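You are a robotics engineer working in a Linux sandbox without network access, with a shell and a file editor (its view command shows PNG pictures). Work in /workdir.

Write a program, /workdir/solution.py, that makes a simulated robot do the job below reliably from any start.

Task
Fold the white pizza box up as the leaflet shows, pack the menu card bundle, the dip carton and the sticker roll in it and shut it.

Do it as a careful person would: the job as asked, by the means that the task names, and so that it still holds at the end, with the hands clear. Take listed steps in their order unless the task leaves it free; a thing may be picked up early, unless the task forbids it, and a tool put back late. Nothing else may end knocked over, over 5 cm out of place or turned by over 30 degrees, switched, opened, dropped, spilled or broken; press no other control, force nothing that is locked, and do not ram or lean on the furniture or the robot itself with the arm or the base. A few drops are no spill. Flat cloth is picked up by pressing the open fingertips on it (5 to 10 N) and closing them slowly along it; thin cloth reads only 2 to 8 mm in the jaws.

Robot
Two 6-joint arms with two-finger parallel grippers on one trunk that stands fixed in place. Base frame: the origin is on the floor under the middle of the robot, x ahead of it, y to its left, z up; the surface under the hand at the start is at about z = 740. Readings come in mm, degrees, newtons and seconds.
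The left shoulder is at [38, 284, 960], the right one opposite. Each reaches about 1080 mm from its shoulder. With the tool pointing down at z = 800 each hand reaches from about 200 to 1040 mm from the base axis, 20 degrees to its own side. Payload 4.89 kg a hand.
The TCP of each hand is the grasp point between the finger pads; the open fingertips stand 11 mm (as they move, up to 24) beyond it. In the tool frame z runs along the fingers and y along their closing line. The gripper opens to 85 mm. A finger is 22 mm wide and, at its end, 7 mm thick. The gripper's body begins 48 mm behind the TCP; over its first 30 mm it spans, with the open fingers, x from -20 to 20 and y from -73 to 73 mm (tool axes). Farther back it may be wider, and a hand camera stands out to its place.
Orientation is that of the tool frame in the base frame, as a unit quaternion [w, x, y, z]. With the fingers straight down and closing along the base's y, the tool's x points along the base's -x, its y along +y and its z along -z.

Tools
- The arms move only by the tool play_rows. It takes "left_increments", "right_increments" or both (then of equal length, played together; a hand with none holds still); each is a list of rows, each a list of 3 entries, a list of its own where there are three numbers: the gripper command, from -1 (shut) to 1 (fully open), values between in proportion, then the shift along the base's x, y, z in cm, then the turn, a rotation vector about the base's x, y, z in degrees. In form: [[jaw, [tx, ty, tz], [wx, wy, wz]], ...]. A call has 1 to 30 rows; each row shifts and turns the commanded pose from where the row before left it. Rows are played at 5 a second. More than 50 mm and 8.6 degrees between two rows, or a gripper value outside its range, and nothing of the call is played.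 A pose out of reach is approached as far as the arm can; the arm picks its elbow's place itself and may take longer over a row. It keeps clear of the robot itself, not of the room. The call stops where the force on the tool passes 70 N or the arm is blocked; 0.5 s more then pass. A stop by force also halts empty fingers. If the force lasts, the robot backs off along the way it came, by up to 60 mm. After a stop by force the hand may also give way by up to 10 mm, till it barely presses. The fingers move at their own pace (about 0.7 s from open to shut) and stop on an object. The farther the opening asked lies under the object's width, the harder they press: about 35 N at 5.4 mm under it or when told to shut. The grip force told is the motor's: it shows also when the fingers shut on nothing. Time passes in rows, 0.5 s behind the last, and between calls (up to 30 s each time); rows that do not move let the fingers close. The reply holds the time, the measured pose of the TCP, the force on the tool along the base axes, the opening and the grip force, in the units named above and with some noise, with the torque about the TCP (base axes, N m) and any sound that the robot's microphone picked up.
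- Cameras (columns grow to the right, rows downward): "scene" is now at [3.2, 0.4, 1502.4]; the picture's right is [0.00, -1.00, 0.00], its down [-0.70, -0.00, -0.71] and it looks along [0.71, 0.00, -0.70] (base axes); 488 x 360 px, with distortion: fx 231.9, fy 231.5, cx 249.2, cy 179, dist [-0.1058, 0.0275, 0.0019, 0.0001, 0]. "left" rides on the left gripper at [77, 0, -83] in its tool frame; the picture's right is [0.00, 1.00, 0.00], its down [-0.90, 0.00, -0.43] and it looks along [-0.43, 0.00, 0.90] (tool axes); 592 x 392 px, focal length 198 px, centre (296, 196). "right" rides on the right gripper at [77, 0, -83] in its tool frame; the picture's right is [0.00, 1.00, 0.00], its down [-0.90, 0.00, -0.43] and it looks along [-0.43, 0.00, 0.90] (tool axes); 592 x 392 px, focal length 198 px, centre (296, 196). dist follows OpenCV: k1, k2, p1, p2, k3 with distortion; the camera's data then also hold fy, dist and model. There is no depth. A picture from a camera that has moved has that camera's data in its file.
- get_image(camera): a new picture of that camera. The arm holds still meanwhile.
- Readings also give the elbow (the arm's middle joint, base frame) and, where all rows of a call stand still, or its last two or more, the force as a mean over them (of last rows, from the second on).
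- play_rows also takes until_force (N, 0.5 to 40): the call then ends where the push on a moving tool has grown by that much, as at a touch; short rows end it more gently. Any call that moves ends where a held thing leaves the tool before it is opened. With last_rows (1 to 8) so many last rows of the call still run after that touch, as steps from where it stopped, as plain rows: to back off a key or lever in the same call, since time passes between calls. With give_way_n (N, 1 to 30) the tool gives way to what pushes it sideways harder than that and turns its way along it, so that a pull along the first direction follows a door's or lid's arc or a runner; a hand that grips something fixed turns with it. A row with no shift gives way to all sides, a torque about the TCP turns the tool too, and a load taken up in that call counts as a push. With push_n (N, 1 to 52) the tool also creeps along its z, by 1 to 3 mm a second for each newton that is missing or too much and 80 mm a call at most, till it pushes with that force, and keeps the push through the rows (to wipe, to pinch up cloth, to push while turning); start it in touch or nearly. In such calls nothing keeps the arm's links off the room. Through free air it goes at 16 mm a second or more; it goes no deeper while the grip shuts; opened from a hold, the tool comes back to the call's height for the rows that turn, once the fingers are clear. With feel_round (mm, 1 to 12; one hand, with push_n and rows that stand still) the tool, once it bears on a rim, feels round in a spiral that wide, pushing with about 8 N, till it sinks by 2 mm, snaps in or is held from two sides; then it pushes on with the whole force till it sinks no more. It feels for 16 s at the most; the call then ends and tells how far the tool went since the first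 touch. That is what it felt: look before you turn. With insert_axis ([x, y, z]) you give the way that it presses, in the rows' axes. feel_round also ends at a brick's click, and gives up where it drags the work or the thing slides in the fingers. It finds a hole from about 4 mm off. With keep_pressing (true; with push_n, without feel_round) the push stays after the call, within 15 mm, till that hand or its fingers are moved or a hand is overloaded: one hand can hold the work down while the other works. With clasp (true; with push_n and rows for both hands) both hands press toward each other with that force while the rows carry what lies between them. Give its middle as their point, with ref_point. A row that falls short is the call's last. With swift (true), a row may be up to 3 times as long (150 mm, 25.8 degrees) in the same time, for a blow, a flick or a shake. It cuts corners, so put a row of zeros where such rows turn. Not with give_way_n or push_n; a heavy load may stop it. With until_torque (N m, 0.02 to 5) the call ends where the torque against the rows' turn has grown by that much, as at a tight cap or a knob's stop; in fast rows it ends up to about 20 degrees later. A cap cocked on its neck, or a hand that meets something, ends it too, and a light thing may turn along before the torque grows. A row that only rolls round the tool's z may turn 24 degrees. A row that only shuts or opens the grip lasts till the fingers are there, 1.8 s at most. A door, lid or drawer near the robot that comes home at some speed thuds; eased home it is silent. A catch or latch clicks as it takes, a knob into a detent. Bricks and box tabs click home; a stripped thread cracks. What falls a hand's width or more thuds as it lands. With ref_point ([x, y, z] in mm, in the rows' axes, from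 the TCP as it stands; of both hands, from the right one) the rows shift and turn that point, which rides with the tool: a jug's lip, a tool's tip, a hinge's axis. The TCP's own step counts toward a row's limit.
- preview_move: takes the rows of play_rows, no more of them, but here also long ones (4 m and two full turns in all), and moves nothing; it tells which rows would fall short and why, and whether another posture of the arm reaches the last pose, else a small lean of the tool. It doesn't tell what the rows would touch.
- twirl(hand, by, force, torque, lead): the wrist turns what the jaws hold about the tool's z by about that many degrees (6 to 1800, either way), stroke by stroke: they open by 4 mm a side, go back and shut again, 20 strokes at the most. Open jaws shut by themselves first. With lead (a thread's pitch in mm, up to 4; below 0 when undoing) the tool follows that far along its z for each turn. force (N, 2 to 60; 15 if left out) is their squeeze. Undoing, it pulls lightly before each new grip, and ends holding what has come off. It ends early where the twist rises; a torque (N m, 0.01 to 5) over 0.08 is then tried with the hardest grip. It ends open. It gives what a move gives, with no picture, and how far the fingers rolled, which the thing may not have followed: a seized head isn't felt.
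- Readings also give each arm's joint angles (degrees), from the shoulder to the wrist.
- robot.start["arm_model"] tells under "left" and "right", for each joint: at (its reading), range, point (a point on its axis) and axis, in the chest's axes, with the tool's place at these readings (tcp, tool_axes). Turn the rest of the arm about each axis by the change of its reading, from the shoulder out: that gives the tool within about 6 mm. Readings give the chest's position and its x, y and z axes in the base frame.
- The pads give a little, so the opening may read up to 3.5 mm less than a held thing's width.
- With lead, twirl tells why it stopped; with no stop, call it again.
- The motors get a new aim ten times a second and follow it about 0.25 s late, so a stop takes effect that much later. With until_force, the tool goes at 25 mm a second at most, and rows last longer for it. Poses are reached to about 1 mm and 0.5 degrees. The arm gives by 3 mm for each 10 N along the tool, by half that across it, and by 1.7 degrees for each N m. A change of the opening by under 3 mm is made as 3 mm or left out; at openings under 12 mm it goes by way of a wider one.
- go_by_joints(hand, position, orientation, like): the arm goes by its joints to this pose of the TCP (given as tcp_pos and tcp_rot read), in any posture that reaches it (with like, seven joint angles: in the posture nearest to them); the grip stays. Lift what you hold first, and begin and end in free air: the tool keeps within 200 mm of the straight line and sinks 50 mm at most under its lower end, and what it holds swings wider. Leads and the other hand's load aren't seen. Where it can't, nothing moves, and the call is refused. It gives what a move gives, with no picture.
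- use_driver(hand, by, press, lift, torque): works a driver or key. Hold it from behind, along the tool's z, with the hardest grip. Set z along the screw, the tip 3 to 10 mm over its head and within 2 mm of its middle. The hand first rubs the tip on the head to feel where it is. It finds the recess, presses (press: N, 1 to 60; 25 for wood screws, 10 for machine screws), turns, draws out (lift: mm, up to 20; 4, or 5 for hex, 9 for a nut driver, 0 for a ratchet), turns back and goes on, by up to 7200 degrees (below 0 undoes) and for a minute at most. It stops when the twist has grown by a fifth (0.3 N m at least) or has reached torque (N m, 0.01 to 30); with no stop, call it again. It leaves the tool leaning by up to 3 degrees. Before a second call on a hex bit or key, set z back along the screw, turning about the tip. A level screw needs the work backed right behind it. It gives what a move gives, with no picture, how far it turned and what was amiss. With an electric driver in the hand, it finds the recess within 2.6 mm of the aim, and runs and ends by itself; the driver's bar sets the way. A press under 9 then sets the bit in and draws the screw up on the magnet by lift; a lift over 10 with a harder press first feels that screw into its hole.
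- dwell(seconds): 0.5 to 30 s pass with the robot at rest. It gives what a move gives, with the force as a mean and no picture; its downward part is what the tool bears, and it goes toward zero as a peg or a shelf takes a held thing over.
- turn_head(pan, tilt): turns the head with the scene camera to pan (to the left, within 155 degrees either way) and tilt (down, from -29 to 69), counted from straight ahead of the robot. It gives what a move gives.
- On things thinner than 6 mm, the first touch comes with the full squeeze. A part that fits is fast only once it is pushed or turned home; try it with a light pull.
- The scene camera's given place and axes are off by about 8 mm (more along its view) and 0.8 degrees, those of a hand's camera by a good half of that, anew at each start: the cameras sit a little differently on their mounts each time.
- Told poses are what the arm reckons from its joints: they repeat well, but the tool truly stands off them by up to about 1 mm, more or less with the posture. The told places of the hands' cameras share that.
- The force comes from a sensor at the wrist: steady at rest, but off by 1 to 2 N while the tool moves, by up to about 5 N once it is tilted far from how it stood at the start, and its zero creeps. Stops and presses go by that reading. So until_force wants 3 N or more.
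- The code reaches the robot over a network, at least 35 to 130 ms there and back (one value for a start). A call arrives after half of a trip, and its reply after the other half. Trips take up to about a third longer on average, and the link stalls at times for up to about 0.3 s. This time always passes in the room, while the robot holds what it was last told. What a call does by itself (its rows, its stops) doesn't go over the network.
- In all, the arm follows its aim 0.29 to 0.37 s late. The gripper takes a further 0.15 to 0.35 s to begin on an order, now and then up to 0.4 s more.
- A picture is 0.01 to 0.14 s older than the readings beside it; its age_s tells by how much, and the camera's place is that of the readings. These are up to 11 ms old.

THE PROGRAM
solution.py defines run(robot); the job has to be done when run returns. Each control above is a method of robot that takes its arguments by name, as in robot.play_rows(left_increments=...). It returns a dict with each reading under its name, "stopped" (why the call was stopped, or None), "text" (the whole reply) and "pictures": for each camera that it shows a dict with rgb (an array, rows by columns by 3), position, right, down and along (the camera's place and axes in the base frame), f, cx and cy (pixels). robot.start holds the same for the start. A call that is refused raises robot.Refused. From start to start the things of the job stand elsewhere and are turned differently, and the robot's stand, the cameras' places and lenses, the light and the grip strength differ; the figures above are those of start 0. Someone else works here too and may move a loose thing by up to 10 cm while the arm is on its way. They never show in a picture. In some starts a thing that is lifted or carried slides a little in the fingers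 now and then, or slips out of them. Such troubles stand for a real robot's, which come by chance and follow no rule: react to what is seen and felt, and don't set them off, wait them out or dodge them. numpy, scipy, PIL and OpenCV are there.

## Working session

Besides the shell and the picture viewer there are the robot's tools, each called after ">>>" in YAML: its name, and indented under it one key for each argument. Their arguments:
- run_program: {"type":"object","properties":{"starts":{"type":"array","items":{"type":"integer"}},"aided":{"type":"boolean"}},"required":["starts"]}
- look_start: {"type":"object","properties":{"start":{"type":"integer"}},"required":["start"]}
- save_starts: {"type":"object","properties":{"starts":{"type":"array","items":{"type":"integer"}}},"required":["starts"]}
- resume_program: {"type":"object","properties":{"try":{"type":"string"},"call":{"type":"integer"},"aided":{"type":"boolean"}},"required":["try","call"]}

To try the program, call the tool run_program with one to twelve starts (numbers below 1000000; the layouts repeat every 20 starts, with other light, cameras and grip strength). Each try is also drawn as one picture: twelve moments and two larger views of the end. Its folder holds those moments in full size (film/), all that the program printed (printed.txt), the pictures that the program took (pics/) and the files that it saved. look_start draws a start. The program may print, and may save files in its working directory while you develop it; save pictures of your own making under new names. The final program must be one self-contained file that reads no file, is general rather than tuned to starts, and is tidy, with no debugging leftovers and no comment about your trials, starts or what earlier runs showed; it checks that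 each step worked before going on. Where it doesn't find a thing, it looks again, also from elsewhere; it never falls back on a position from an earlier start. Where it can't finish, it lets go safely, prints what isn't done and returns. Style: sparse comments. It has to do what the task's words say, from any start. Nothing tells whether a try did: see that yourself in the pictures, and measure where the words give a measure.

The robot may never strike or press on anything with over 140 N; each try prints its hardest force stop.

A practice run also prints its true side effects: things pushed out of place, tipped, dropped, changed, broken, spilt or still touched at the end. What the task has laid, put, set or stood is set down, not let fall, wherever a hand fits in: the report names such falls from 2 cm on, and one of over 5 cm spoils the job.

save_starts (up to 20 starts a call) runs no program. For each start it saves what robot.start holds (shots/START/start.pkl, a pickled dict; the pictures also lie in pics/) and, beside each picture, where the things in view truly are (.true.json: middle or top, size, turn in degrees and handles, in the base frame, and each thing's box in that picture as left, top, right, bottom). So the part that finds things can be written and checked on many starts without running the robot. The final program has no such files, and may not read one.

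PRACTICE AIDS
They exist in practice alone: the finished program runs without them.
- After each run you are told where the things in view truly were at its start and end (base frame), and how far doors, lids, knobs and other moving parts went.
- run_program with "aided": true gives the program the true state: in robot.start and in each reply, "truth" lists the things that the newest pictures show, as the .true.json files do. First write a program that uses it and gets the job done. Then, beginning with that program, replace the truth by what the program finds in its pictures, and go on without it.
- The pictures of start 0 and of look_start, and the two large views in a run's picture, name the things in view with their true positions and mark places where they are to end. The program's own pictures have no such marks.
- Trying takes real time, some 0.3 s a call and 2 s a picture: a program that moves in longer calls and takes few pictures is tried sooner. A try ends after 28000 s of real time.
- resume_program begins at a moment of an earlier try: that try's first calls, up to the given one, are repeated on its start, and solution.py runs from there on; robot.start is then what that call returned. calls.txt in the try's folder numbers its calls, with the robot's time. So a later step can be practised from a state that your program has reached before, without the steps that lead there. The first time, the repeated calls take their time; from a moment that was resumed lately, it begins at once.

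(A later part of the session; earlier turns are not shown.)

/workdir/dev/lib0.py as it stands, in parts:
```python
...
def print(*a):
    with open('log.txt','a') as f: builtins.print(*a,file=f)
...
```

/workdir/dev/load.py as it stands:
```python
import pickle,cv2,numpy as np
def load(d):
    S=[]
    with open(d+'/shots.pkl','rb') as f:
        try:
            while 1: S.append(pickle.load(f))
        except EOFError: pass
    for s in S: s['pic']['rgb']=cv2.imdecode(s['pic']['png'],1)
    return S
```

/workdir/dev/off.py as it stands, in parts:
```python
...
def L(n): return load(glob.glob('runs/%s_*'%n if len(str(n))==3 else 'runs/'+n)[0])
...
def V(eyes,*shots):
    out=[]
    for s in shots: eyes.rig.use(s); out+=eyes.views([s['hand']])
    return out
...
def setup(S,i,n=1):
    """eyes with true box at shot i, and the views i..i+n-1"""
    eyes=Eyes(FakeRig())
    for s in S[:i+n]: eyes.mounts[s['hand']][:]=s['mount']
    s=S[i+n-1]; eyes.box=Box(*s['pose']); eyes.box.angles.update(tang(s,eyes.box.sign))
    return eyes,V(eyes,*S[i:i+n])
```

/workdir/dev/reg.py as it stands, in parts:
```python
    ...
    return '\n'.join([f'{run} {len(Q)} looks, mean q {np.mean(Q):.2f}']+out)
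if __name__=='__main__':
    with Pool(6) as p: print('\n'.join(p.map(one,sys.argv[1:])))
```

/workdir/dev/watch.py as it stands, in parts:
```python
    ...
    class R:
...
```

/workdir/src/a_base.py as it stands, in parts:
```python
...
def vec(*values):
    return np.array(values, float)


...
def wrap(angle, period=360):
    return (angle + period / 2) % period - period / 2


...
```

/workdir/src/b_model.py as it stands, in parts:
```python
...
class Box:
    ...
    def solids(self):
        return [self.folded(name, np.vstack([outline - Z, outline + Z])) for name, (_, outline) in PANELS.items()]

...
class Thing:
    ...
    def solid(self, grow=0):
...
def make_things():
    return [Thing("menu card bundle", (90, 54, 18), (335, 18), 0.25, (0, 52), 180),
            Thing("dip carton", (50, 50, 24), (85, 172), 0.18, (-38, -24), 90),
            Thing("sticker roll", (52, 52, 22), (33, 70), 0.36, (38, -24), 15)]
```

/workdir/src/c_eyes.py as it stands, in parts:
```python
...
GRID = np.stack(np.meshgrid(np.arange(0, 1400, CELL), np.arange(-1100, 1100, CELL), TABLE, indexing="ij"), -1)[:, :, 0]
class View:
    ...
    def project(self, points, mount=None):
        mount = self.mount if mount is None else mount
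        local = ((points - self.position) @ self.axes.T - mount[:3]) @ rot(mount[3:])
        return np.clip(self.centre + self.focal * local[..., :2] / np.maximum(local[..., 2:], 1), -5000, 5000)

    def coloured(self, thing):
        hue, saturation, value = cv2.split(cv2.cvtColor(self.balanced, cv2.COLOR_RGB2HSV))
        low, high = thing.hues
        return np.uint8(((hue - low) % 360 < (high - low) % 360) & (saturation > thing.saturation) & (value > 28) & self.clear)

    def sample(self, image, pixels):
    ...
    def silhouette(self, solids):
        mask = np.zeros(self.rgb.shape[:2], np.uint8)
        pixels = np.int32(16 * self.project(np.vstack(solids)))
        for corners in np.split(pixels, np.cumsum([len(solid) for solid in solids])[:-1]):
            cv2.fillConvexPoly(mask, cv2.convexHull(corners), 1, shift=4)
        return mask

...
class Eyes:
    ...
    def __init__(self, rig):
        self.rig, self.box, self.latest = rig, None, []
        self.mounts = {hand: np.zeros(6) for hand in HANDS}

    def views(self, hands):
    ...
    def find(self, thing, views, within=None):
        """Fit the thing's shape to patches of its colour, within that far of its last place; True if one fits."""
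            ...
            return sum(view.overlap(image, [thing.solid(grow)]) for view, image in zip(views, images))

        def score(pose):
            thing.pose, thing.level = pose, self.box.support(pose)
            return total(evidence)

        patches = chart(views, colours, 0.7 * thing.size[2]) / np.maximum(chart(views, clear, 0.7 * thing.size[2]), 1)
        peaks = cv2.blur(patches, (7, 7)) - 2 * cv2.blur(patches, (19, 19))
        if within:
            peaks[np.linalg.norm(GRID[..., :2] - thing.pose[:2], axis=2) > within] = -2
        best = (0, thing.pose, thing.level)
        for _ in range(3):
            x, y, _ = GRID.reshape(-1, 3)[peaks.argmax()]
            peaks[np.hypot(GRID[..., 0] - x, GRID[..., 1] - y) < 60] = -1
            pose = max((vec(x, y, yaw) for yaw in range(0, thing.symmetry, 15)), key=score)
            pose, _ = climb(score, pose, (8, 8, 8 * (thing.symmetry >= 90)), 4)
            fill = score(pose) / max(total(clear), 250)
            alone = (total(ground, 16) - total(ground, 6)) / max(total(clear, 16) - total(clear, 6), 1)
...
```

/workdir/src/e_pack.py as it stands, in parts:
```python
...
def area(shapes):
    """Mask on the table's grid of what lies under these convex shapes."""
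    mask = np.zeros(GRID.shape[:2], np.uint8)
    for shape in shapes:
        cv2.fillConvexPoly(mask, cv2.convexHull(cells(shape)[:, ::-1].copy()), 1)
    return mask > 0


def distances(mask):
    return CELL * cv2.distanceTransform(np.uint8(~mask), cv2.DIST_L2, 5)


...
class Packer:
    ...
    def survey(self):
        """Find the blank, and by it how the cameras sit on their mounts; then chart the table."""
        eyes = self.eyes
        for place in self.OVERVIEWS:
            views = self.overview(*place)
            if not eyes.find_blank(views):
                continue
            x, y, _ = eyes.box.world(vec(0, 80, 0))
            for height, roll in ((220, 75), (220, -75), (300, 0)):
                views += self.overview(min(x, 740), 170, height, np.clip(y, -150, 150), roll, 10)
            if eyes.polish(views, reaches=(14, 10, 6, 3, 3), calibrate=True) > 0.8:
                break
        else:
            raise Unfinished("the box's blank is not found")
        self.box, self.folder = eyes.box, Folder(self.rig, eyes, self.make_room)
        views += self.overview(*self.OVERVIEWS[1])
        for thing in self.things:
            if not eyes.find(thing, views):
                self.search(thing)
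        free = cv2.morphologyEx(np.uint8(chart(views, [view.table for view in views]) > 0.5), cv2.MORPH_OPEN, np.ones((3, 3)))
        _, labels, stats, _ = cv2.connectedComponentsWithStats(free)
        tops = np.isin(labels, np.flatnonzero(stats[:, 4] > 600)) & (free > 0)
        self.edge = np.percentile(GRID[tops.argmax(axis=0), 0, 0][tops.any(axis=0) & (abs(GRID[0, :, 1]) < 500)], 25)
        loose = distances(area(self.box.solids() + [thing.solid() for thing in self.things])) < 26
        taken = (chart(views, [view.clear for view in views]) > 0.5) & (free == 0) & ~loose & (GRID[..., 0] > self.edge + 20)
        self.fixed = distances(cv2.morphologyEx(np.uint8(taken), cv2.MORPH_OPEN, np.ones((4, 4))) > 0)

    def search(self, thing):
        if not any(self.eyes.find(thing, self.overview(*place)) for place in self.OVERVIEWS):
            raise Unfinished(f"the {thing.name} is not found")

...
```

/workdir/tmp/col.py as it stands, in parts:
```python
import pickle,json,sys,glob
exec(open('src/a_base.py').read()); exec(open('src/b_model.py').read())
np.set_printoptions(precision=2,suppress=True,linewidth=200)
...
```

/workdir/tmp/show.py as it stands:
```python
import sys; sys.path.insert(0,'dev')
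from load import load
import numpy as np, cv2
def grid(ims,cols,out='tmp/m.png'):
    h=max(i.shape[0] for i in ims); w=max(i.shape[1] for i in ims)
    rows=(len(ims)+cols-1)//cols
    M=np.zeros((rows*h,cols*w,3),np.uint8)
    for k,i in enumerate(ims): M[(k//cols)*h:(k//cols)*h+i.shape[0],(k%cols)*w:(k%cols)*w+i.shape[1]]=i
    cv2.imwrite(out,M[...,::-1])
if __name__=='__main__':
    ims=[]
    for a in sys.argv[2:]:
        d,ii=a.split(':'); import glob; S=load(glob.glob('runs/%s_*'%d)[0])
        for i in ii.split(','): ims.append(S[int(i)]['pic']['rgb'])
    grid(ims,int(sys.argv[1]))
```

```bash
cd /workdir && dev/sum 4
```

```text
== 056_start11 The box is folded, packed and shut.
   blank [567.3 61.7 179.1] edge 408.0 target [518. 60. 180.] room [17, 120, 22] 159 | t85 ns89(88) nfe-21(-23) nbe-22(-23) | t133 fs87(88) ffe-20(-20) fbe-20(-20) | t211 nfe92(86) nbe85(86) ffe82(84) fbe84(85) ns85(85) fs84(85) | clickclick | t302 fw88(90) ns89(90) fs89(90) | t355 nw117(100) | t403 fw99(101) | t452 flap53(55) | t492 bw19(18) lid-3(-2) flap50(54) | 
   TROUBLE the sticker roll is not in the jaws
   | 
   MOVED sticker [ 572. -376. 0.] [ 494. -344. 0.] level 0 [ 0. 0.5 -0. ]
   | t641 bw86(88) lid90(92) flap70(88)
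== 056_start12 Not done: the sticker roll is not found.
    find#9 sticker 10 0.00 None |  find#11 sticker 2 0.00 None |  find#13 sticker 2 1.04 [ 899. -134. 0.] | blank [601.6 -22.3 347.8] edge 456.0 target [621.6 -80. 360. ] room [28, 64, 87] 56 |  find#15 sticker 2 0.00 None | t89 ns88(88) nfe-22(-22) nbe-22(-22) | t137 fs86(87) ffe-16(-16) fbe-15(-16) |  find#23 sticker 2 0.00 None | t217 nfe91(88) nbe83(87) ffe87(84) fbe83(85) ns86(86) fs83(84) |  find#26 sticker 2 0.00 None | clickclick | t312 fw89(90) ns89(90) fs89(90) |  find#30 sticker 2 0.00 None | t361 nw101(101) |  find#33 sticker 2 0.00 None | t410 fw102(102) |  find#36 sticker 2 0.00 None | t460 flap53(55) | t499 bw19(18) lid-4(-2) flap52(53) |  find#42 sticker 2 0.00 None |  find#43 menu 1 1.27 [506. 355. 0.] [1.  |  find#45 sticker 2 0.00 None |  find#49 sticker 1 0.00 None | 
   TROUBLE the sticker roll is gone
   |  find#51 sticker 2 1.29 [ 900. -132. 0.] |  find#51 sticker 2 1.29 [ 900. -132. 0.] |  find#52 sticker 1 0.00 None | 
   TROUBLE the sticker roll is gone
   |  find#55 sticker 1 0.00 None | 
   TROUBLE the sticker roll is gone
   |  find#58 sticker 1 0.00 None | 
   TROUBLE the sticker roll is gone
   |  find#60 sticker 2 0.00 None |  find#60 sticker 2 0.00 None |  find#62 sticker 2 0.00 None |  find#64 sticker 2 0.00 None |  find#66 sticker 2 0.00 None |  find#68 sticker 2 0.00 None | 
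   UNFINISHED the sticker roll is not found
  
== 056_start8 The box is folded, packed and shut.
   blank [ 773.4 -270. 33.5] edge 560.0 target [ 715. -100. 0.] room [0, 112, 129] 102 |  find#11 sticker 2 0.00 None |  find#14 sticker 2 0.00 None |  find#16 dip 2 0.00 None |  find#16 sticker 2 0.00 None |  find#18 dip 2 0.00 None |  find#18 sticker 2 0.00 None |  find#18 dip 2 0.00 None |  find#18 sticker 2 0.00 None | t121 ns89(89) nfe-24(-25) nbe-24(-25) |  find#21 dip 2 0.00 None |  find#21 sticker 2 0.00 None | t167 fs87(87) ffe-16(-16) fbe-16(-16) |  find#24 dip 2 0.00 None |  find#24 sticker 2 0.00 None | t244 nfe91(87) nbe83(87) ffe88(83) fbe81(85) ns86(86) fs84(84) |  find#27 dip 2 0.00 None |  find#27 sticker 2 0.00 None | clickclick | t339 fw89(90) ns89(89) fs89(89) |  find#31 dip 2 0.00 None |  find#31 sticker 2 0.00 None | t386 nw100(100) |  find#34 dip 2 0.00 None |  find#34 sticker 2 0.00 None | t433 fw100(101) |  find#37 dip 2 0.00 None |  find#37 sticker 2 0.00 None | t481 flap54(56) |  find#40 dip 2 0.00 None |  find#40 sticker 2 0.00 None | t521 bw20(19) lid-4(-3) flap52(54) |  find#43 dip 2 0.00 None |  find#43 sticker 2 0.00 None |  find#46 dip 2 0.00 None |  find#46 sticker 2 0.00 None |  find#49 sticker 2 0.00 None | t650 bw86(88) lid90(91) flap70(88)
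== 056_start9 The box is folded, packed and shut.
   blank [696.9 188.8 181.2] edge 560.0 target [686.9 170. 180. ] room [56, 151, 16] 51 | t104 ns89(89) nfe-24(-25) nbe-25(-25) | t150 fs87(87) ffe-18(-18) fbe-17(-18) | t227 nfe92(89) nbe83(86) ffe83(83) fbe82(84) ns83(83) fs84(84) | clickclick | t315 fw89(90) ns89(89) fs89(89) | t363 nw120(100) | t410 fw98(100) | t458 flap54(55) | t497 bw20(18) lid-5(-3) flap52(54) | t627 bw86(88) lid90(91) flap69(89)
```

```bash
cd /workdir; sed -i 's/if float(w\[3\])<1.3: out.append(l\[:40\])/if float(w[3])<1.3 and (w[2]!="2" or float(w[3])>0): out.append(l[:40])/' dev/sum; cat > tmp/a.py <<'E'
exec(open('dev/off.py').read())
S=L('056_start12'); ims=[]; th=make_things()[2]; th.pose=vec(899,-134,0)
for i in (1,9,13,45,49,52):
    eyes,(v,)=setup(S,i); c=v.project(vec(899,-134,750)).astype(int); im=v.rgb.astype(np.uint8).copy(); im[~v.clear]//=2
    m=np.uint8(np.dstack([v.coloured(th)*255,v.table*120,v.silhouette([th.solid()])*200]))
    for a in (im,m):
        a=cv2.copyMakeBorder(a,90,90,90,90,0); ims.append(a[c[1]:c[1]+180,c[0]:c[0]+180])
grid(ims,6)
E
python tmp/a.py
```

```text
(no output)
```

View /workdir/tmp/m.png

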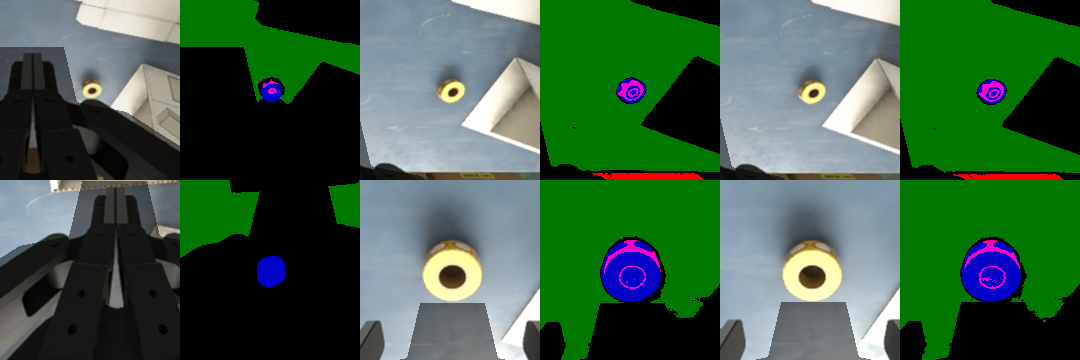

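```bash
cd /workdir && cat > tmp/a.py <<'E'
exec(open('dev/off.py').read())
np.set_printoptions(precision=2)
for run in sorted(glob.glob('runs/05[136]_*')):
    run=run[5:]; S=L(run); R={t.name:[] for t in make_things()}; C=[]
    for i in list(range(0,10))+[i for i in range(10,len(S)) if i%3==0 or abs(S[i]['poses'][S[i]['hand']][2]-85)<2]:
        if S[i]['pose'] is None: continue
        eyes,(v,)=setup(S,i); hsv=cv2.cvtColor(v.balanced,cv2.COLOR_RGB2HSV)
        if i<10: C.append(hsv[(cv2.erode(v.silhouette(eyes.box.solids()),np.ones((7,7)))>0)&v.clear][::9])
        for th in make_things():
            if th.name not in S[i]['seen']: continue
            t=S[i]['truth'][th.name]; th.pose=vec(*t['centre'][:2],t['yaw']); th.level=t['centre'][2]-th.size[2]/2
            so=th.solid(-4); m=v.silhouette([so[so[:,2]>th.level+1]])
            if th.symmetry<90: so=th.solid(-12); m&=1-v.silhouette([so[so[:,2]>th.level+1]])
            m=(m>0)&v.clear
            if m.sum()>60: R[th.name].append([*np.median(hsv[m],axis=0),v.coloured(th)[m].mean()])
    C=np.vstack(C); r=np.array(R['sticker roll']); d=np.array(R['dip carton']); me=np.array(R['menu card bundle'])
    print(run[4:],'card sat',np.percentile(C[:,1],[50,99.5]),'roll hue %.0f-%.0f sat %.2f-%.2f'%(r[:,0].min(),r[:,0].max(),np.percentile(r[:,1],5),r[:,1].max()),'| dip sat %.2f cov %.2f'%(np.percentile(d[:,1],5),np.percentile(d[:,3],5)),'| menu sat %.2f cov %.2f'%(np.percentile(me[:,1],5),np.percentile(me[:,3],5)))
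E
python tmp/a.py
```

```text
start1 card sat [0.05 0.09] roll hue 45-51 sat 0.49-0.59 | dip sat 0.23 cov 0.83 | menu sat 0.50 cov 0.78
start4 card sat [0.05 0.11] roll hue 46-108 sat 0.28-0.75 | dip sat 0.33 cov 0.83 | menu sat 0.28 cov 0.44
start6 card sat [0.04 0.08] roll hue 39-48 sat 0.58-0.77 | dip sat 0.28 cov 0.76 | menu sat 0.25 cov 0.40
start0 card sat [0.06 0.17] roll hue 30-208 sat 0.25-0.74 | dip sat 0.22 cov 0.21 | menu sat 0.40 cov 0.68
start1 card sat [0.05 0.1 ] roll hue 45-56 sat 0.50-0.73 | dip sat 0.24 cov 0.82 | menu sat 0.48 cov 0.77
start2 card sat [0.05 0.1 ] roll hue 37-50 sat 0.51-0.77 | dip sat 0.24 cov 0.62 | menu sat 0.34 cov 0.55
start3 card sat [0.04 0.09] roll hue 45-54 sat 0.44-0.61 | dip sat 0.32 cov 0.90 | menu sat 0.42 cov 0.73
start5 card sat [0.04 0.1 ] roll hue 38-48 sat 0.50-0.70 | dip sat 0.27 cov 0.80 | menu sat 0.15 cov 0.20
start7 card sat [0.06 0.11] roll hue 40-145 sat 0.08-0.76 | dip sat 0.26 cov 0.70 | menu sat 0.37 cov 0.52
start11 card sat [0.05 0.11] roll hue 45-48 sat 0.62-0.77 | dip sat 0.29 cov 0.86 | menu sat 0.40 cov 0.70
start12 card sat [0.03 0.08] roll hue 47-70 sat 0.23-0.49 | dip sat 0.27 cov 0.78 | menu sat 0.34 cov 0.65
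start8 card sat [0.05 0.1 ] roll hue 35-50 sat 0.31-0.76 | dip sat 0.14 cov 0.26 | menu sat 0.41 cov 0.68
start9 card sat [0.06 0.12] roll hue 42-52 sat 0.52-0.76 | dip sat 0.28 cov 0.82 | menu sat 0.50 cov 0.67
```

```bash
cd /workdir && python - <<'E'
s=open('src/c_eyes.py').read()
s=s.replace('''        return np.uint8(((hue - low) % 360 < (high - low) % 360) & (saturation > thing.saturation) & (value > 28) & self.clear)
''','''        strong = saturation > np.where(self.rgb.max(axis=2) > 240, 0.18, thing.saturation)
        return np.uint8(((hue - low) % 360 < (high - low) % 360) & strong & (value > 28) & self.clear)
''')
open('src/c_eyes.py','w').write(s)
s=open('src/b_model.py').read().replace("(33, 70), 0.36","(33, 80), 0.33"); open('src/b_model.py','w').write(s)
E
cat > dev/regf.py <<'E'
"""replays item finding on aided runs: survey, close looks, and some two-hand looks"""
exec(open('dev/off.py').read())
from multiprocessing import Pool
cv2.setNumThreads(1)
def one(run):
    S=L(run); out=[]; R=[]
    def test(tag,eyes,vs,s,things,must):
        for th in things:
            t=s['truth'].get(th.name); th.pose=vec(*t['centre'][:2],0)
            r=eyes.find(th,vs,130 if tag[0]=='c' else None); d=th.pose-[*t['centre'][:2],t['yaw']]; d[2]=wrap(d[2],th.symmetry)*(th.symmetry>20)
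            if must: R.append(eyes.rating)
            if (must and eyes.rating<1.35) or r and abs(d).max()>(3 if tag[0]=='c' else 6): out.append(f'{tag} {th.name[:4]} {eyes.rating:.2f} {d.round()}')
    eyes,_=setup(S,10); test('s',eyes,V(eyes,*S[:10]),S[9],make_things(),True)
    for i in range(10,len(S)):
        s=S[i]; p,_,w=s['poses'][s['hand']]
        if w>80:
            eyes,vs=setup(S,i); test(f'c{i}',eyes,vs,s,[min(make_things(),key=lambda t:np.hypot(*(vec(*s['truth'][t.name]['centre'])-p)[:2]))],True)
        elif i+3<len(S) and i%4==0 and S[i+1]['hand']!=s['hand'] and abs(S[i+1]['t']-s['t'])<1:
            eyes,vs=setup(S,i,2); test(f'p{i}',eyes,vs,S[i+1],make_things(),False)
    return f'{run} mean {np.mean(R):.2f} | '+' | '.join(out)
if __name__=='__main__':
    with Pool(2) as p: print('\n'.join(p.map(one,sys.argv[1:])))
E
time python dev/regf.py $(cd runs; ls -d 05[36]_* 051_start4)
```

```text
051_start4 mean 1.64 | s stic 1.33 [-1.  0. -0.] | c10 dip  1.79 [-1. -0. -4.] | c57 stic 1.24 [-1.  2. -0.]
053_start0 mean 1.74 | 
053_start1 mean 1.71 | 
053_start2 mean 1.75 | 
053_start3 mean 1.81 | 
053_start5 mean 1.76 | 
053_start7 mean 1.78 | 
056_start11 mean 1.77 | 
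056_start12 mean 1.62 | c43 menu 1.28 [1. 1. 0.]
056_start8 mean 1.69 | p20 dip  1.27 [-200.  650.    8.]
056_start9 mean 1.72 | 
real	0m33.225s
user	0m59.041s
sys	0m0.612s
```

```bash
cd /workdir && python - <<'E'
s=open('src/c_eyes.py').read()
s=s.replace("        self.rig, self.box, self.latest = rig, None, []\n","        self.rig, self.box, self.latest = rig, None, []\n        self.table_edge = 0\n")
s=s.replace('''        if within:
''','''        peaks[GRID[..., 0] < self.table_edge] = -2
        if within:
''')
open('src/c_eyes.py','w').write(s)
s=open('src/e_pack.py').read()
blk='''        for thing in self.things:
            if not eyes.find(thing, views):
                self.search(thing)
'''
s=s.replace(blk,'')
s=s.replace("        loose = distances(area(","        eyes.table_edge = self.edge\n"+blk+"        loose = distances(area(")
open('src/e_pack.py','w').write(s)
E
dev/build -
```

```text
1257 solution.py
```

>>> run_program:
  starts: [10,12,13,14,15,17,19]
  aided: true

```text
start 10: the program ran to its end; ended at 627 s after 324 calls; force stops 0; side effects: none; picture: runs/057_start10/film.png
truly, at the start (base frame, mm): white pizza box middle [618.0, -12.0, 741.0], turned -8.0 degrees; menu card bundle middle [730.0, 594.0, 749.0], turned -133.0 degrees; white pizza box inside top [618.0, -10.0, 743.0], turned -8.0 degrees; dip carton middle [531.0, -264.0, 752.0], turned 2.0 degrees; sticker roll middle [729.0, -266.0, 751.0], turned -100.0 degrees; white pizza box inner wall middle [594.0, -188.0, 741.0], turned to -0.0 degrees (shut 90.0, open 0.0); white pizza box wall top middle [598.0, -159.0, 741.0], turned to -0.0 degrees (shut 90.0, open 0.0); white pizza box lid middle [649.0, 217.0, 741.0], turned to 0.0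 degrees (shut 90.0, open 0.0); white pizza box right front ear middle [714.0, -144.0, 741.0], turned to -0.0 degrees (shut 90.0, open 0.0); white pizza box left lid wing middle [547.0, 234.0, 741.0], turned to 0.0 degrees (shut 90.0, open 0.0); white pizza box front wall middle [602.0, -129.0, 741.0], turned to -0.0 degrees (shut 90.0, open 0.0); white pizza box back wall middle [634.0, 105.0, 741.0], turned to -0.0 degrees (shut 90.0, open 0.0); white pizza box left back ear middle [522.0, 120.0, 741.0], turned to 0.0 degrees (shut 90.0, open 0.0); white pizza box right lid wing middle [751.0, 207.0, 741.0], turned to 0.0 degrees (shut 90.0, open 0.0); white pizza box lid flap middle [663.0, 325.0, 741.0], turned to 0.0 degrees (shut 90.0, open 0.0); white pizza box right back ear middle [746.0, 89.0, 741.0], turned to 0.0 degrees (shut 90.0, open 0.0)
truly, at the end (base frame, mm): white pizza box lid middle [610.0, 30.0, 795.0], turned to 91.8 degrees (shut 90.0, open 0.0); white pizza box wall top middle [609.0, -66.0, 795.0], turned to 89.8 degrees (shut 90.0, open 0.0); white pizza box lid flap middle [609.0, -57.0, 774.0], turned to 87.8 degrees (shut 90.0, open 0.0); white pizza box right side middle [697.0, 22.0, 768.0], turned to 89.3 degrees (shut 90.0, open 0.0); white pizza box inner wall middle [609.0, -62.0, 768.0], turned to 89.5 degrees (shut 90.0, open 0.0); white pizza box front wall middle [609.0, -69.0, 768.0], turned to 89.5 degrees (shut 90.0, open 0.0); white pizza box left lid wing middle [531.0, 27.0, 775.0], turned to 99.8 degrees (shut 90.0, open 0.0); white pizza box left side middle [523.0, 24.0, 768.0], turned to 89.3 degrees (shut 90.0, open 0.0); white pizza box back wall middle [611.0, 116.0, 768.0], turned to 87.6 degrees (shut 90.0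, open 0.0); leaflet middle [947.0, 13.0, 873.0], turned -79.0 degrees
truly, parts that move: white pizza box inner wall turns from 90 (shut) to 0 (open) degrees: -0 at the start, -0 to 124.6 on the way, 89.5 at the end; white pizza box wall top turns from 90 (shut) to 0 (open) degrees: -0 at the start, -0.2 to 91.1 on the way, 89.8 at the end; white pizza box lid turns from 90 (shut) to 0 (open) degrees: 0 at the start, -2.4 to 91.8 on the way, 91.8 at the end; white pizza box right front ear turns from 90 (shut) to 0 (open) degrees: -0 at the start, -31.2 to 150.2 on the way, 89.6 at the end; white pizza box left lid wing turns from 90 (shut) to 0 (open) degrees: 0 at the start, 0 to 170 on the way, 99.8 at the end; white pizza box front wall turns from 90 (shut) to 0 (open) degrees: -0 at the start, -0.3 to 90.6 on the way, 89.5 at the end; white pizza box back wall turns from 90 (shut) to 0 (open) degrees: -0 at the start, -0.5 to 90.5 on the way, 87.6 at the end; white pizza box left back ear turns from 90 (shut) to 0 (open) degrees: 0 at the start, -38.6 to 154.4 on the way, 89.4 at the end
The box is folded, packed and shut.

start 12: the program ran to its end; ended at 634 s after 333 calls; force stops 0; side effects: none; picture: runs/057_start12/film.png
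truly, at the start (base frame, mm): white pizza box middle [601.0, -23.0, 741.0], turned -12.0 degrees; menu card bundle middle [505.0, 354.0, 749.0], turned 180.0 degrees; white pizza box inside top [602.0, -21.0, 743.0], turned -12.0 degrees; dip carton middle [616.0, -413.0, 752.0], turned -56.0 degrees; sticker roll middle [899.0, -134.0, 751.0], turned -9.0 degrees; white pizza box left lid wing middle [550.0, 228.0, 741.0], turned to 0.0 degrees (shut 90.0, open 0.0); white pizza box lid middle [649.0, 203.0, 741.0], turned to 0.0 degrees (shut 90.0, open 0.0); white pizza box left back ear middle [515.0, 116.0, 741.0], turned to 0.0 degrees (shut 90.0, open 0.0); white pizza box back wall middle [626.0, 93.0, 741.0], turned to -0.0 degrees (shut 90.0, open 0.0); white pizza box lid flap middle [672.0, 309.0, 741.0], turned to 0.0 degrees (shut 90.0, open 0.0); white pizza box right lid wing middle [751.0, 185.0, 741.0], turned to 0.0 degrees (shut 90.0, open 0.0); white pizza box right back ear middle [736.0, 69.0, 741.0], turned to 0.0 degrees (shut 90.0, open 0.0); white pizza box left side middle [491.0, 1.0, 741.0], turned to 0.0 degrees (shut 90.0, open 0.0); white pizza box right front ear middle [687.0, -161.0, 741.0], turned to -0.0 degrees (shut 90.0, open 0.0); white pizza box inner wall middle [564.0, -196.0, 741.0], turned to -0.0 degrees (shut 90.0, open 0.0); white pizza box wall top middle [571.0, -168.0, 741.0], turned to -0.0 degrees (shut 90.0, open 0.0)
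truly, at the end (base frame, mm): white pizza box lid middle [620.0, -75.0, 796.0], turned to 91.7 degrees (shut 90.0, open 0.0); white pizza box wall top middle [619.0, -171.0, 794.0], turned to 91.8 degrees (shut 90.0, open 0.0); white pizza box lid flap middle [619.0, -163.0, 775.0], turned to 87.9 degrees (shut 90.0, open 0.0); white pizza box right side middle [707.0, -84.0, 768.0], turned to 89.5 degrees (shut 90.0, open 0.0); white pizza box inner wall middle [619.0, -167.0, 768.0], turned to 87.4 degrees (shut 90.0, open 0.0); white pizza box front wall middle [619.0, -174.0, 768.0], turned to 89.5 degrees (shut 90.0, open 0.0); white pizza box left lid wing middle [542.0, -78.0, 775.0], turned to 101.0 degrees (shut 90.0, open 0.0); white pizza box left side middle [534.0, -81.0, 768.0], turned to 89.5 degrees (shut 90.0, open 0.0); white pizza box back wall middle [622.0, 10.0, 768.0], turned to 87.6 degrees (shut 90.0, open 0.0); leaflet middle [984.0, 157.0, 873.0], turned -111.0 degrees
truly, parts that move: white pizza box left lid wing turns from 90 (shut) to 0 (open) degrees: 0 at the start, 0 to 171.9 on the way, 101 at the end; white pizza box lid turns from 90 (shut) to 0 (open) degrees: 0 at the start, -2.8 to 91.7 on the way, 91.7 at the end; white pizza box left back ear turns from 90 (shut) to 0 (open) degrees: 0 at the start, -43.1 to 153.4 on the way, 89.5 at the end; white pizza box back wall turns from 90 (shut) to 0 (open) degrees: -0 at the start, -1.3 to 90.5 on the way, 87.6 at the end; white pizza box lid flap turns from 90 (shut) to 0 (open) degrees: 0 at the start, 0 to 108.4 on the way, 87.9 at the end; white pizza box right lid wing turns from 90 (shut) to 0 (open) degrees: 0 at the start, 0 to 172 on the way, 101.1 at the end; white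 pizza box right back ear turns from 90 (shut) to 0 (open) degrees: 0 at the start, -39.6 to 153.4 on the way, 89.5 at the end; white pizza box left side turns from 90 (shut) to 0 (open) degrees: 0 at the start, 0 to 150.5 on the way, 89.5 at the end
The box is folded, packed and shut.

start 13: the program ran to its end; ended at 127 s after 93 calls; force stops 0; side effects: none; picture: runs/057_start13/film.png
truly, at the start (base frame, mm): white pizza box middle [727.0, 92.0, 741.0], turned -40.0 degrees; menu card bundle middle [598.0, 462.0, 749.0], turned -25.0 degrees; white pizza box inside top [728.0, 93.0, 743.0], turned -40.0 degrees; dip carton middle [823.0, -273.0, 752.0], turned 24.0 degrees; sticker roll middle [723.0, -301.0, 751.0], turned 39.0 degrees; white pizza box inner wall middle [614.0, -45.0, 741.0], turned to -0.0 degrees (shut 90.0, open 0.0); white pizza box wall top middle [633.0, -22.0, 741.0], turned to -0.0 degrees (shut 90.0, open 0.0); white pizza box right front ear middle [740.0, -71.0, 741.0], turned to -0.0 degrees (shut 90.0, open 0.0); white pizza box front wall middle [652.0, 1.0, 741.0], turned to -0.0 degrees (shut 90.0, open 0.0); white pizza box left side middle [640.0, 164.0, 741.0], turned to 0.0 degrees (shut 90.0, open 0.0); white pizza box left front ear middle [565.0, 73.0, 741.0], turned to -0.0 degrees (shut 90.0, open 0.0); white pizza box left back ear middle [715.0, 255.0, 741.0], turned to 0.0 degrees (shut 90.0, open 0.0); white pizza box right side middle [815.0, 20.0, 741.0], turned to 0.0 degrees (shut 90.0, open 0.0); white pizza box back wall middle [803.0, 183.0, 741.0], turned to -0.0 degrees (shut 90.0, open 0.0)
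truly, at the end (base frame, mm): white pizza box middle [727.0, 92.0, 742.0], turned -40.0 degrees; white pizza box inside top [728.0, 93.0, 743.0], turned -40.0 degrees; dip carton middle [823.0, -273.0, 752.0], turned 24.0 degrees; sticker roll middle [723.0, -301.0, 751.0], turned 39.0 degrees; white pizza box lid middle [874.0, 270.0, 741.0], turned to 0.0 degrees (shut 90.0, open 0.0); white pizza box right lid wing middle [956.0, 208.0, 742.0], turned to 0.0 degrees (shut 90.0, open 0.0); white pizza box lid flap middle [943.0, 354.0, 742.0], turned to 0.0 degrees (shut 90.0, open 0.0); white pizza box left lid wing middle [797.0, 339.0, 742.0], turned to 0.0 degrees (shut 90.0, open 0.0); white pizza box back wall middle [802.0, 183.0, 742.0], turned to -0.0 degrees (shut 90.0, open 0.0); white pizza box right back ear middle [889.0, 111.0, 742.0], turned to 0.0 degrees (shut 90.0, open 0.0); white pizza box right side middle [815.0, 20.0, 742.0], turned to -0.0 degrees (shut 90.0, open 0.0); white pizza box front wall middle [652.0, 1.0, 742.0], turned to 0.0 degrees (shut 90.0, open 0.0); white pizza box left back ear middle [715.0, 255.0, 742.0], turned to 0.0 degrees (shut 90.0, open 0.0); white pizza box right front ear middle [740.0, -71.0, 742.0], turned to 0.0 degrees (shut 90.0, open 0.0); white pizza box wall top middle [633.0, -22.0, 742.0], turned to -0.0 degrees (shut 90.0, open 0.0); white pizza box inner wall middle [614.0, -45.0, 742.0], turned to -0.0 degrees (shut 90.0, open 0.0)
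truly, parts that move: white pizza box inner wall turns from 90 (shut) to 0 (open) degrees: -0 at the start, -0 to -0 on the way, -0 at the end; white pizza box wall top turns from 90 (shut) to 0 (open) degrees: -0 at the start, -0 to -0 on the way, -0 at the end; white pizza box right front ear turns from 90 (shut) to 0 (open) degrees: -0 at the start, -0 to -0 on the way, 0 at the end; white pizza box front wall turns from 90 (shut) to 0 (open) degrees: -0 at the start, -0 to -0 on the way, 0 at the end; white pizza box left side turns from 90 (shut) to 0 (open) degrees: 0 at the start, 0 to 0 on the way, 0 at the end; white pizza box left front ear turns from 90 (shut) to 0 (open) degrees: -0 at the start, -0 to -0 on the way, 0 at the end; white pizza box left back ear turns from 90 (shut) to 0 (open) degrees: 0 at the start, 0 to 0 on the way, 0 at the end; white pizza box right side turns from 90 (shut) to 0 (open) degrees: 0 at the start, 0 to 0 on the way, -0 at the end
Not done: the box does not lie where it can be folded.

start 14: the program ran to its end; ended at 650 s after 336 calls; force stops 0; side effects: none; picture: runs/057_start14/film.png
truly, at the start (base frame, mm): white pizza box middle [694.0, -136.0, 741.0], turned -14.0 degrees; menu card bundle middle [772.0, 344.0, 749.0], turned 154.0 degrees; white pizza box inside top [695.0, -135.0, 743.0], turned -14.0 degrees; dip carton middle [796.0, -378.0, 752.0], turned 11.0 degrees; sticker roll middle [580.0, -400.0, 751.0], turned -23.0 degrees; white pizza box left lid wing middle [653.0, 117.0, 741.0], turned to 0.0 degrees (shut 90.0, open 0.0); white pizza box left back ear middle [614.0, 6.0, 741.0], turned to 0.0 degrees (shut 90.0, open 0.0); white pizza box left front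 ear middle [556.0, -222.0, 741.0], turned to -0.0 degrees (shut 90.0, open 0.0); white pizza box lid middle [752.0, 88.0, 741.0], turned to 0.0 degrees (shut 90.0, open 0.0); white pizza box inner wall middle [650.0, -308.0, 741.0], turned to -0.0 degrees (shut 90.0, open 0.0); white pizza box lid flap middle [779.0, 193.0, 741.0], turned to 0.0 degrees (shut 90.0, open 0.0); white pizza box wall top middle [657.0, -280.0, 741.0], turned to -0.0 degrees (shut 90.0, open 0.0); white pizza box back wall middle [724.0, -22.0, 741.0], turned to -0.0 degrees (shut 90.0, open 0.0); white pizza box front wall middle [665.0, -251.0, 741.0], turned to -0.0 degrees (shut 90.0, open 0.0); white pizza box left side middle [585.0, -108.0, 741.0], turned to 0.0 degrees (shut 90.0, open 0.0); white pizza box right lid wing middle [852.0, 65.0, 741.0], turned to 0.0 degrees (shut 90.0, open 0.0)
truly, at the end (base frame, mm): white pizza box lid middle [671.0, -75.0, 797.0], turned to 91.0 degrees (shut 90.0, open 0.0); white pizza box wall top middle [671.0, -171.0, 794.0], turned to 91.1 degrees (shut 90.0, open 0.0); white pizza box lid flap middle [671.0, -162.0, 777.0], turned to 88.5 degrees (shut 90.0, open 0.0); white pizza box right side middle [758.0, -82.0, 768.0], turned to 89.5 degrees (shut 90.0, open 0.0); white pizza box inner wall middle [671.0, -167.0, 768.0], turned to 88.1 degrees (shut 90.0, open 0.0); white pizza box front wall middle [671.0, -174.0, 768.0], turned to 89.5 degrees (shut 90.0, open 0.0); white pizza box left lid wing middle [592.0, -79.0, 776.0], turned to 100.3 degrees (shut 90.0, open 0.0); white pizza box left side middle [584.0, -83.0, 768.0], turned to 89.5 degrees (shut 90.0, open 0.0); white pizza box back wall middle [670.0, 11.0, 768.0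], turned to 87.6 degrees (shut 90.0, open 0.0); leaflet middle [1004.0, -55.0, 873.0], turned -94.0 degrees
truly, parts that move: white pizza box left lid wing turns from 90 (shut) to 0 (open) degrees: 0 at the start, 0 to 170.7 on the way, 100.3 at the end; white pizza box left back ear turns from 90 (shut) to 0 (open) degrees: 0 at the start, -43.1 to 158.1 on the way, 89.5 at the end; white pizza box left front ear turns from 90 (shut) to 0 (open) degrees: -0 at the start, -43.1 to 159.4 on the way, 89.6 at the end; white pizza box lid turns from 90 (shut) to 0 (open) degrees: 0 at the start, -2.6 to 91 on the way, 91 at the end; white pizza box inner wall turns from 90 (shut) to 0 (open) degrees: -0 at the start, -0 to 124.7 on the way, 88.1 at the end; white pizza box lid flap turns from 90 (shut) to 0 (open) degrees: 0 at the start, 0 to 109.2 on the way, 88.5 at the end; white pizza box wall top turns from 90 (shut) to 0 (open) degrees: -0 at the start, -0 to 92.5 on the way, 91.1 at the end; white pizza box back wall turns from 90 (shut) to 0 (open) degrees: -0 at the start, -1 to 90.5 on the way, 87.6 at the end
The box is folded, packed and shut.

start 15: the program ran to its end; ended at 679 s after 347 calls; force stops 0; side effects: none; picture: runs/057_start15/film.png
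truly, at the start (base frame, mm): white pizza box middle [656.0, -19.0, 741.0], turned 27.0 degrees; menu card bundle middle [652.0, 433.0, 749.0], turned 76.0 degrees; white pizza box inside top [655.0, -18.0, 743.0], turned 27.0 degrees; dip carton middle [910.0, -225.0, 752.0], turned 168.0 degrees; sticker roll middle [682.0, -403.0, 751.0], turned -89.0 degrees; white pizza box lid middle [551.0, 187.0, 741.0], turned to -0.0 degrees (shut 90.0, open 0.0); white pizza box left lid wing middle [458.0, 143.0, 741.0], turned to 0.0 degrees (shut 90.0, open 0.0); white pizza box back wall middle [602.0, 86.0, 741.0], turned to -0.0 degrees (shut 90.0, open 0.0); white pizza box left front ear middle [609.0, -175.0, 741.0], turned to -0.0 degrees (shut 90.0, open 0.0); white pizza box left back ear middle [502.0, 34.0, 741.0], turned to 0.0 degrees (shut 90.0, open 0.0); white pizza box inner wall middle [737.0, -178.0, 741.0], turned to -0.0 degrees (shut 90.0, open 0.0); white pizza box right lid wing middle [641.0, 236.0, 741.0], turned to 0.0 degrees (shut 90.0, open 0.0); white pizza box lid flap middle [502.0, 283.0, 741.0], turned to 0.0 degrees (shut 90.0, open 0.0); white pizza box wall top middle [723.0, -151.0, 741.0], turned to -0.0 degrees (shut 90.0, open 0.0); white pizza box right back ear middle [704.0, 137.0, 741.0], turned to 0.0 degrees (shut 90.0, open 0.0); white pizza box front wall middle [710.0, -125.0, 741.0], turned to -0.0 degrees (shut 90.0, open 0.0)
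truly, at the end (base frame, mm): white pizza box lid middle [676.0, -67.0, 796.0], turned to 91.4 degrees (shut 90.0, open 0.0); white pizza box wall top middle [680.0, -163.0, 794.0], turned to 91.5 degrees (shut 90.0, open 0.0); white pizza box lid flap middle [679.0, -155.0, 775.0], turned to 88.2 degrees (shut 90.0, open 0.0); white pizza box right side middle [763.0, -71.0, 768.0], turned to 89.4 degrees (shut 90.0, open 0.0); white pizza box inner wall middle [679.0, -159.0, 768.0], turned to 87.7 degrees (shut 90.0, open 0.0); white pizza box front wall middle [680.0, -166.0, 768.0], turned to 89.5 degrees (shut 90.0, open 0.0); white pizza box left lid wing middle [597.0, -74.0, 776.0], turned to 99.4 degrees (shut 90.0, open 0.0); white pizza box left side middle [589.0, -78.0, 768.0], turned to 89.5 degrees (shut 90.0, open 0.0); white pizza box back wall middle [672.0, 18.0, 768.0], turned to 87.6 degrees (shut 90.0, open 0.0); leaflet middle [1032.0, 98.0, 873.0], turned -81.0 degrees
truly, parts that move: white pizza box lid turns from 90 (shut) to 0 (open) degrees: -0 at the start, -2.3 to 91.4 on the way, 91.4 at the end; white pizza box left lid wing turns from 90 (shut) to 0 (open) degrees: 0 at the start, 0 to 169.2 on the way, 99.4 at the end; white pizza box back wall turns from 90 (shut) to 0 (open) degrees: -0 at the start, -1.7 to 90.5 on the way, 87.6 at the end; white pizza box left front ear turns from 90 (shut) to 0 (open) degrees: -0 at the start, -43.9 to 160.3 on the way, 89.6 at the end; white pizza box left back ear turns from 90 (shut) to 0 (open) degrees: 0 at the start, -43.9 to 155.5 on the way, 89.5 at the end; white pizza box inner wall turns from 90 (shut) to 0 (open) degrees: -0 at the start, -0 to 123.1 on the way, 87.7 at the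 end; white pizza box right lid wing turns from 90 (shut) to 0 (open) degrees: 0 at the start, 0 to 171.4 on the way, 100.6 at the end; white pizza box lid flap turns from 90 (shut) to 0 (open) degrees: 0 at the start, 0 to 109.7 on the way, 88.2 at the end
The box is folded, packed and shut.

start 17: the program ran to its end; ended at 56 s after 45 calls; force stops 2, the hardest at 111 N; side effects: none; picture: runs/057_start17/film.png
truly, at the start (base frame, mm): white pizza box middle [755.0, -1.0, 741.0], turned 32.0 degrees; menu card bundle middle [869.0, 408.0, 749.0], turned 5.0 degrees; white pizza box inside top [754.0, 1.0, 743.0], turned 32.0 degrees; dip carton middle [563.0, -262.0, 752.0], turned -76.0 degrees; sticker roll middle [688.0, -315.0, 751.0], turned -57.0 degrees; white pizza box right lid wing middle [718.0, 253.0, 741.0], turned to 0.0 degrees (shut 90.0, open 0.0); white pizza box lid flap middle [576.0, 288.0, 741.0], turned to 0.0 degrees (shut 90.0, open 0.0); white pizza box lid middle [633.0, 196.0, 741.0], turned to 0.0 degrees (shut 90.0, open 0.0); white pizza box right back ear middle [789.0, 158.0, 741.0], turned to 0.0 degrees (shut 90.0, open 0.0); white pizza box back wall middle [692.0, 100.0, 741.0], turned to -0.0 degrees (shut 90.0, open 0.0); white pizza box left lid wing middle [544.0, 145.0, 741.0], turned to 0.0 degrees (shut 90.0, open 0.0); white pizza box left front ear middle [720.0, -160.0, 741.0], turned to -0.0 degrees (shut 90.0, open 0.0); white pizza box left back ear middle [597.0, 40.0, 741.0], turned to 0.0 degrees (shut 90.0, open 0.0); white pizza box right side middle [851.0, 59.0, 741.0], turned to 0.0 degrees (shut 90.0, open 0.0); white pizza box inner wall middle [848.0, -152.0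, 741.0], turned to -0.0 degrees (shut 90.0, open 0.0); white pizza box wall top middle [832.0, -127.0, 741.0], turned to -0.0 degrees (shut 90.0, open 0.0)
truly, at the end (base frame, mm): white pizza box middle [755.0, -1.0, 741.0], turned 32.0 degrees; menu card bundle middle [869.0, 408.0, 749.0], turned 5.0 degrees; white pizza box inside top [754.0, 1.0, 743.0], turned 32.0 degrees; dip carton middle [575.0, -325.0, 752.0], turned -76.0 degrees; sticker roll middle [688.0, -315.0, 751.0], turned -57.0 degrees; white pizza box lid middle [633.0, 196.0, 741.0], turned to 0.0 degrees (shut 90.0, open 0.0); white pizza box back wall middle [692.0, 100.0, 741.0], turned to -0.0 degrees (shut 90.0, open 0.0); white pizza box left back ear middle [597.0, 40.0, 741.0], turned to 0.0 degrees (shut 90.0, open 0.0); white pizza box left lid wing middle [544.0, 145.0, 741.0], turned to 0.0 degrees (shut 90.0, open 0.0); white pizza box right lid wing middle [718.0, 253.0, 741.0], turned to 0.0 degrees (shut 90.0, open 0.0); white pizza box lid flap middle [576.0, 288.0, 741.0], turned to 0.0 degrees (shut 90.0, open 0.0); white pizza box right back ear middle [789.0, 158.0, 741.0], turned to 0.0 degrees (shut 90.0, open 0.0); white pizza box left side middle [658.0, -60.0, 741.0], turned to 0.0 degrees (shut 90.0, open 0.0); white pizza box right side middle [851.0, 59.0, 741.0], turned to 0.0 degrees (shut 90.0, open 0.0)
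truly, parts that move: white pizza box right lid wing turns from 90 (shut) to 0 (open) degrees: 0 at the start, 0 to 0 on the way, 0 at the end; white pizza box lid flap turns from 90 (shut) to 0 (open) degrees: 0 at the start, 0 to 0 on the way, 0 at the end; white pizza box lid turns from 90 (shut) to 0 (open) degrees: 0 at the start, 0 to 0 on the way, 0 at the end; white pizza box right back ear turns from 90 (shut) to 0 (open) degrees: 0 at the start, 0 to 0 on the way, 0 at the end; white pizza box back wall turns from 90 (shut) to 0 (open) degrees: -0 at the start, -0 to -0 on the way, -0 at the end; white pizza box left lid wing turns from 90 (shut) to 0 (open) degrees: 0 at the start, 0 to 0 on the way, 0 at the end; white pizza box left front ear turns from 90 (shut) to 0 (open) degrees: -0 at the start, -0 to -0 on the way, -0 at the end; white pizza box left back ear turns from 90 (shut) to 0 (open) degrees: 0 at the start, 0 to 0 on the way, 0 at the end
Not done: stopped in row 2 (right hand): the force on the tool passed its limit at 111 N (the readings are from after the stop) (hand on the other arm); the commanded pose is now the measured one.

start 19: the program ran to its end; ended at 651 s after 349 calls; force stops 0; side effects: none; picture: runs/057_start19/film.png
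truly, at the start (base frame, mm): white pizza box middle [692.0, 15.0, 741.0], turned 1.0 degrees; menu card bundle middle [715.0, 449.0, 749.0], turned -2.0 degrees; white pizza box inside top [691.0, 17.0, 743.0], turned 1.0 degrees; dip carton middle [840.0, -181.0, 752.0], turned -39.0 degrees; sticker roll middle [697.0, -394.0, 751.0], turned -62.0 degrees; white pizza box inner wall middle [695.0, -162.0, 741.0], turned to -0.0 degrees (shut 90.0, open 0.0); white pizza box wall top middle [695.0, -133.0, 741.0], turned to -0.0 degrees (shut 90.0, open 0.0); white pizza box front wall middle [694.0, -103.0, 741.0], turned to -0.0 degrees (shut 90.0, open 0.0); white pizza box lid flap middle [684.0, 355.0, 741.0], turned to 0.0 degrees (shut 90.0, open 0.0); white pizza box lid middle [687.0, 247.0, 741.0], turned to 0.0 degrees (shut 90.0, open 0.0); white pizza box left lid wing middle [584.0, 248.0, 741.0], turned to 0.0 degrees (shut 90.0, open 0.0); white pizza box left front ear middle [581.0, -105.0, 741.0], turned to -0.0 degrees (shut 90.0, open 0.0); white pizza box right front ear middle [807.0, -100.0, 741.0], turned to -0.0 degrees (shut 90.0, open 0.0); white pizza box right lid wing middle [789.0, 252.0, 741.0], turned to 0.0 degrees (shut 90.0, open 0.0); white pizza box back wall middle [689.0, 134.0, 741.0], turned to -0.0 degrees (shut 90.0, open 0.0); white pizza box left back ear middle [576.0, 130.0, 741.0], turned to 0.0 degrees (shut 90.0, open 0.0)
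truly, at the end (base frame, mm): white pizza box lid middle [695.0, -66.0, 796.0], turned to 91.3 degrees (shut 90.0, open 0.0); white pizza box wall top middle [695.0, -161.0, 795.0], turned to 89.5 degrees (shut 90.0, open 0.0); white pizza box lid flap middle [695.0, -153.0, 776.0], turned to 88.2 degrees (shut 90.0, open 0.0); white pizza box right side middle [782.0, -72.0, 768.0], turned to 89.3 degrees (shut 90.0, open 0.0); white pizza box inner wall middle [695.0, -158.0, 768.0], turned to 89.7 degrees (shut 90.0, open 0.0); white pizza box front wall middle [695.0, -165.0, 768.0], turned to 89.5 degrees (shut 90.0, open 0.0); white pizza box left lid wing middle [616.0, -70.0, 776.0], turned to 99.4 degrees (shut 90.0, open 0.0); white pizza box back wall middle [694.0, 20.0, 768.0], turned to 87.6 degrees (shut 90.0, open 0.0); white pizza box left side middle [608.0, -73.0, 768.0], turned to 89.3 degrees (shut 90.0, open 0.0); leaflet middle [1130.0, -77.0, 873.0], turned -84.0 degrees
truly, parts that move: white pizza box inner wall turns from 90 (shut) to 0 (open) degrees: -0 at the start, -0 to 122.7 on the way, 89.7 at the end; white pizza box wall top turns from 90 (shut) to 0 (open) degrees: -0 at the start, -0.2 to 90.8 on the way, 89.5 at the end; white pizza box front wall turns from 90 (shut) to 0 (open) degrees: -0 at the start, -0 to 90.5 on the way, 89.5 at the end; white pizza box lid flap turns from 90 (shut) to 0 (open) degrees: 0 at the start, 0 to 107.8 on the way, 88.2 at the end; white pizza box lid turns from 90 (shut) to 0 (open) degrees: 0 at the start, -3.3 to 91.3 on the way, 91.3 at the end; white pizza box left lid wing turns from 90 (shut) to 0 (open) degrees: 0 at the start, 0 to 169.4 on the way, 99.4 at the end; white pizza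 box left front ear turns from 90 (shut) to 0 (open) degrees: -0 at the start, -36.2 to 154.1 on the way, 89.6 at the end; white pizza box right front ear turns from 90 (shut) to 0 (open) degrees: -0 at the start, -31 to 152.8 on the way, 89.6 at the end
The box is folded, packed and shut.
```

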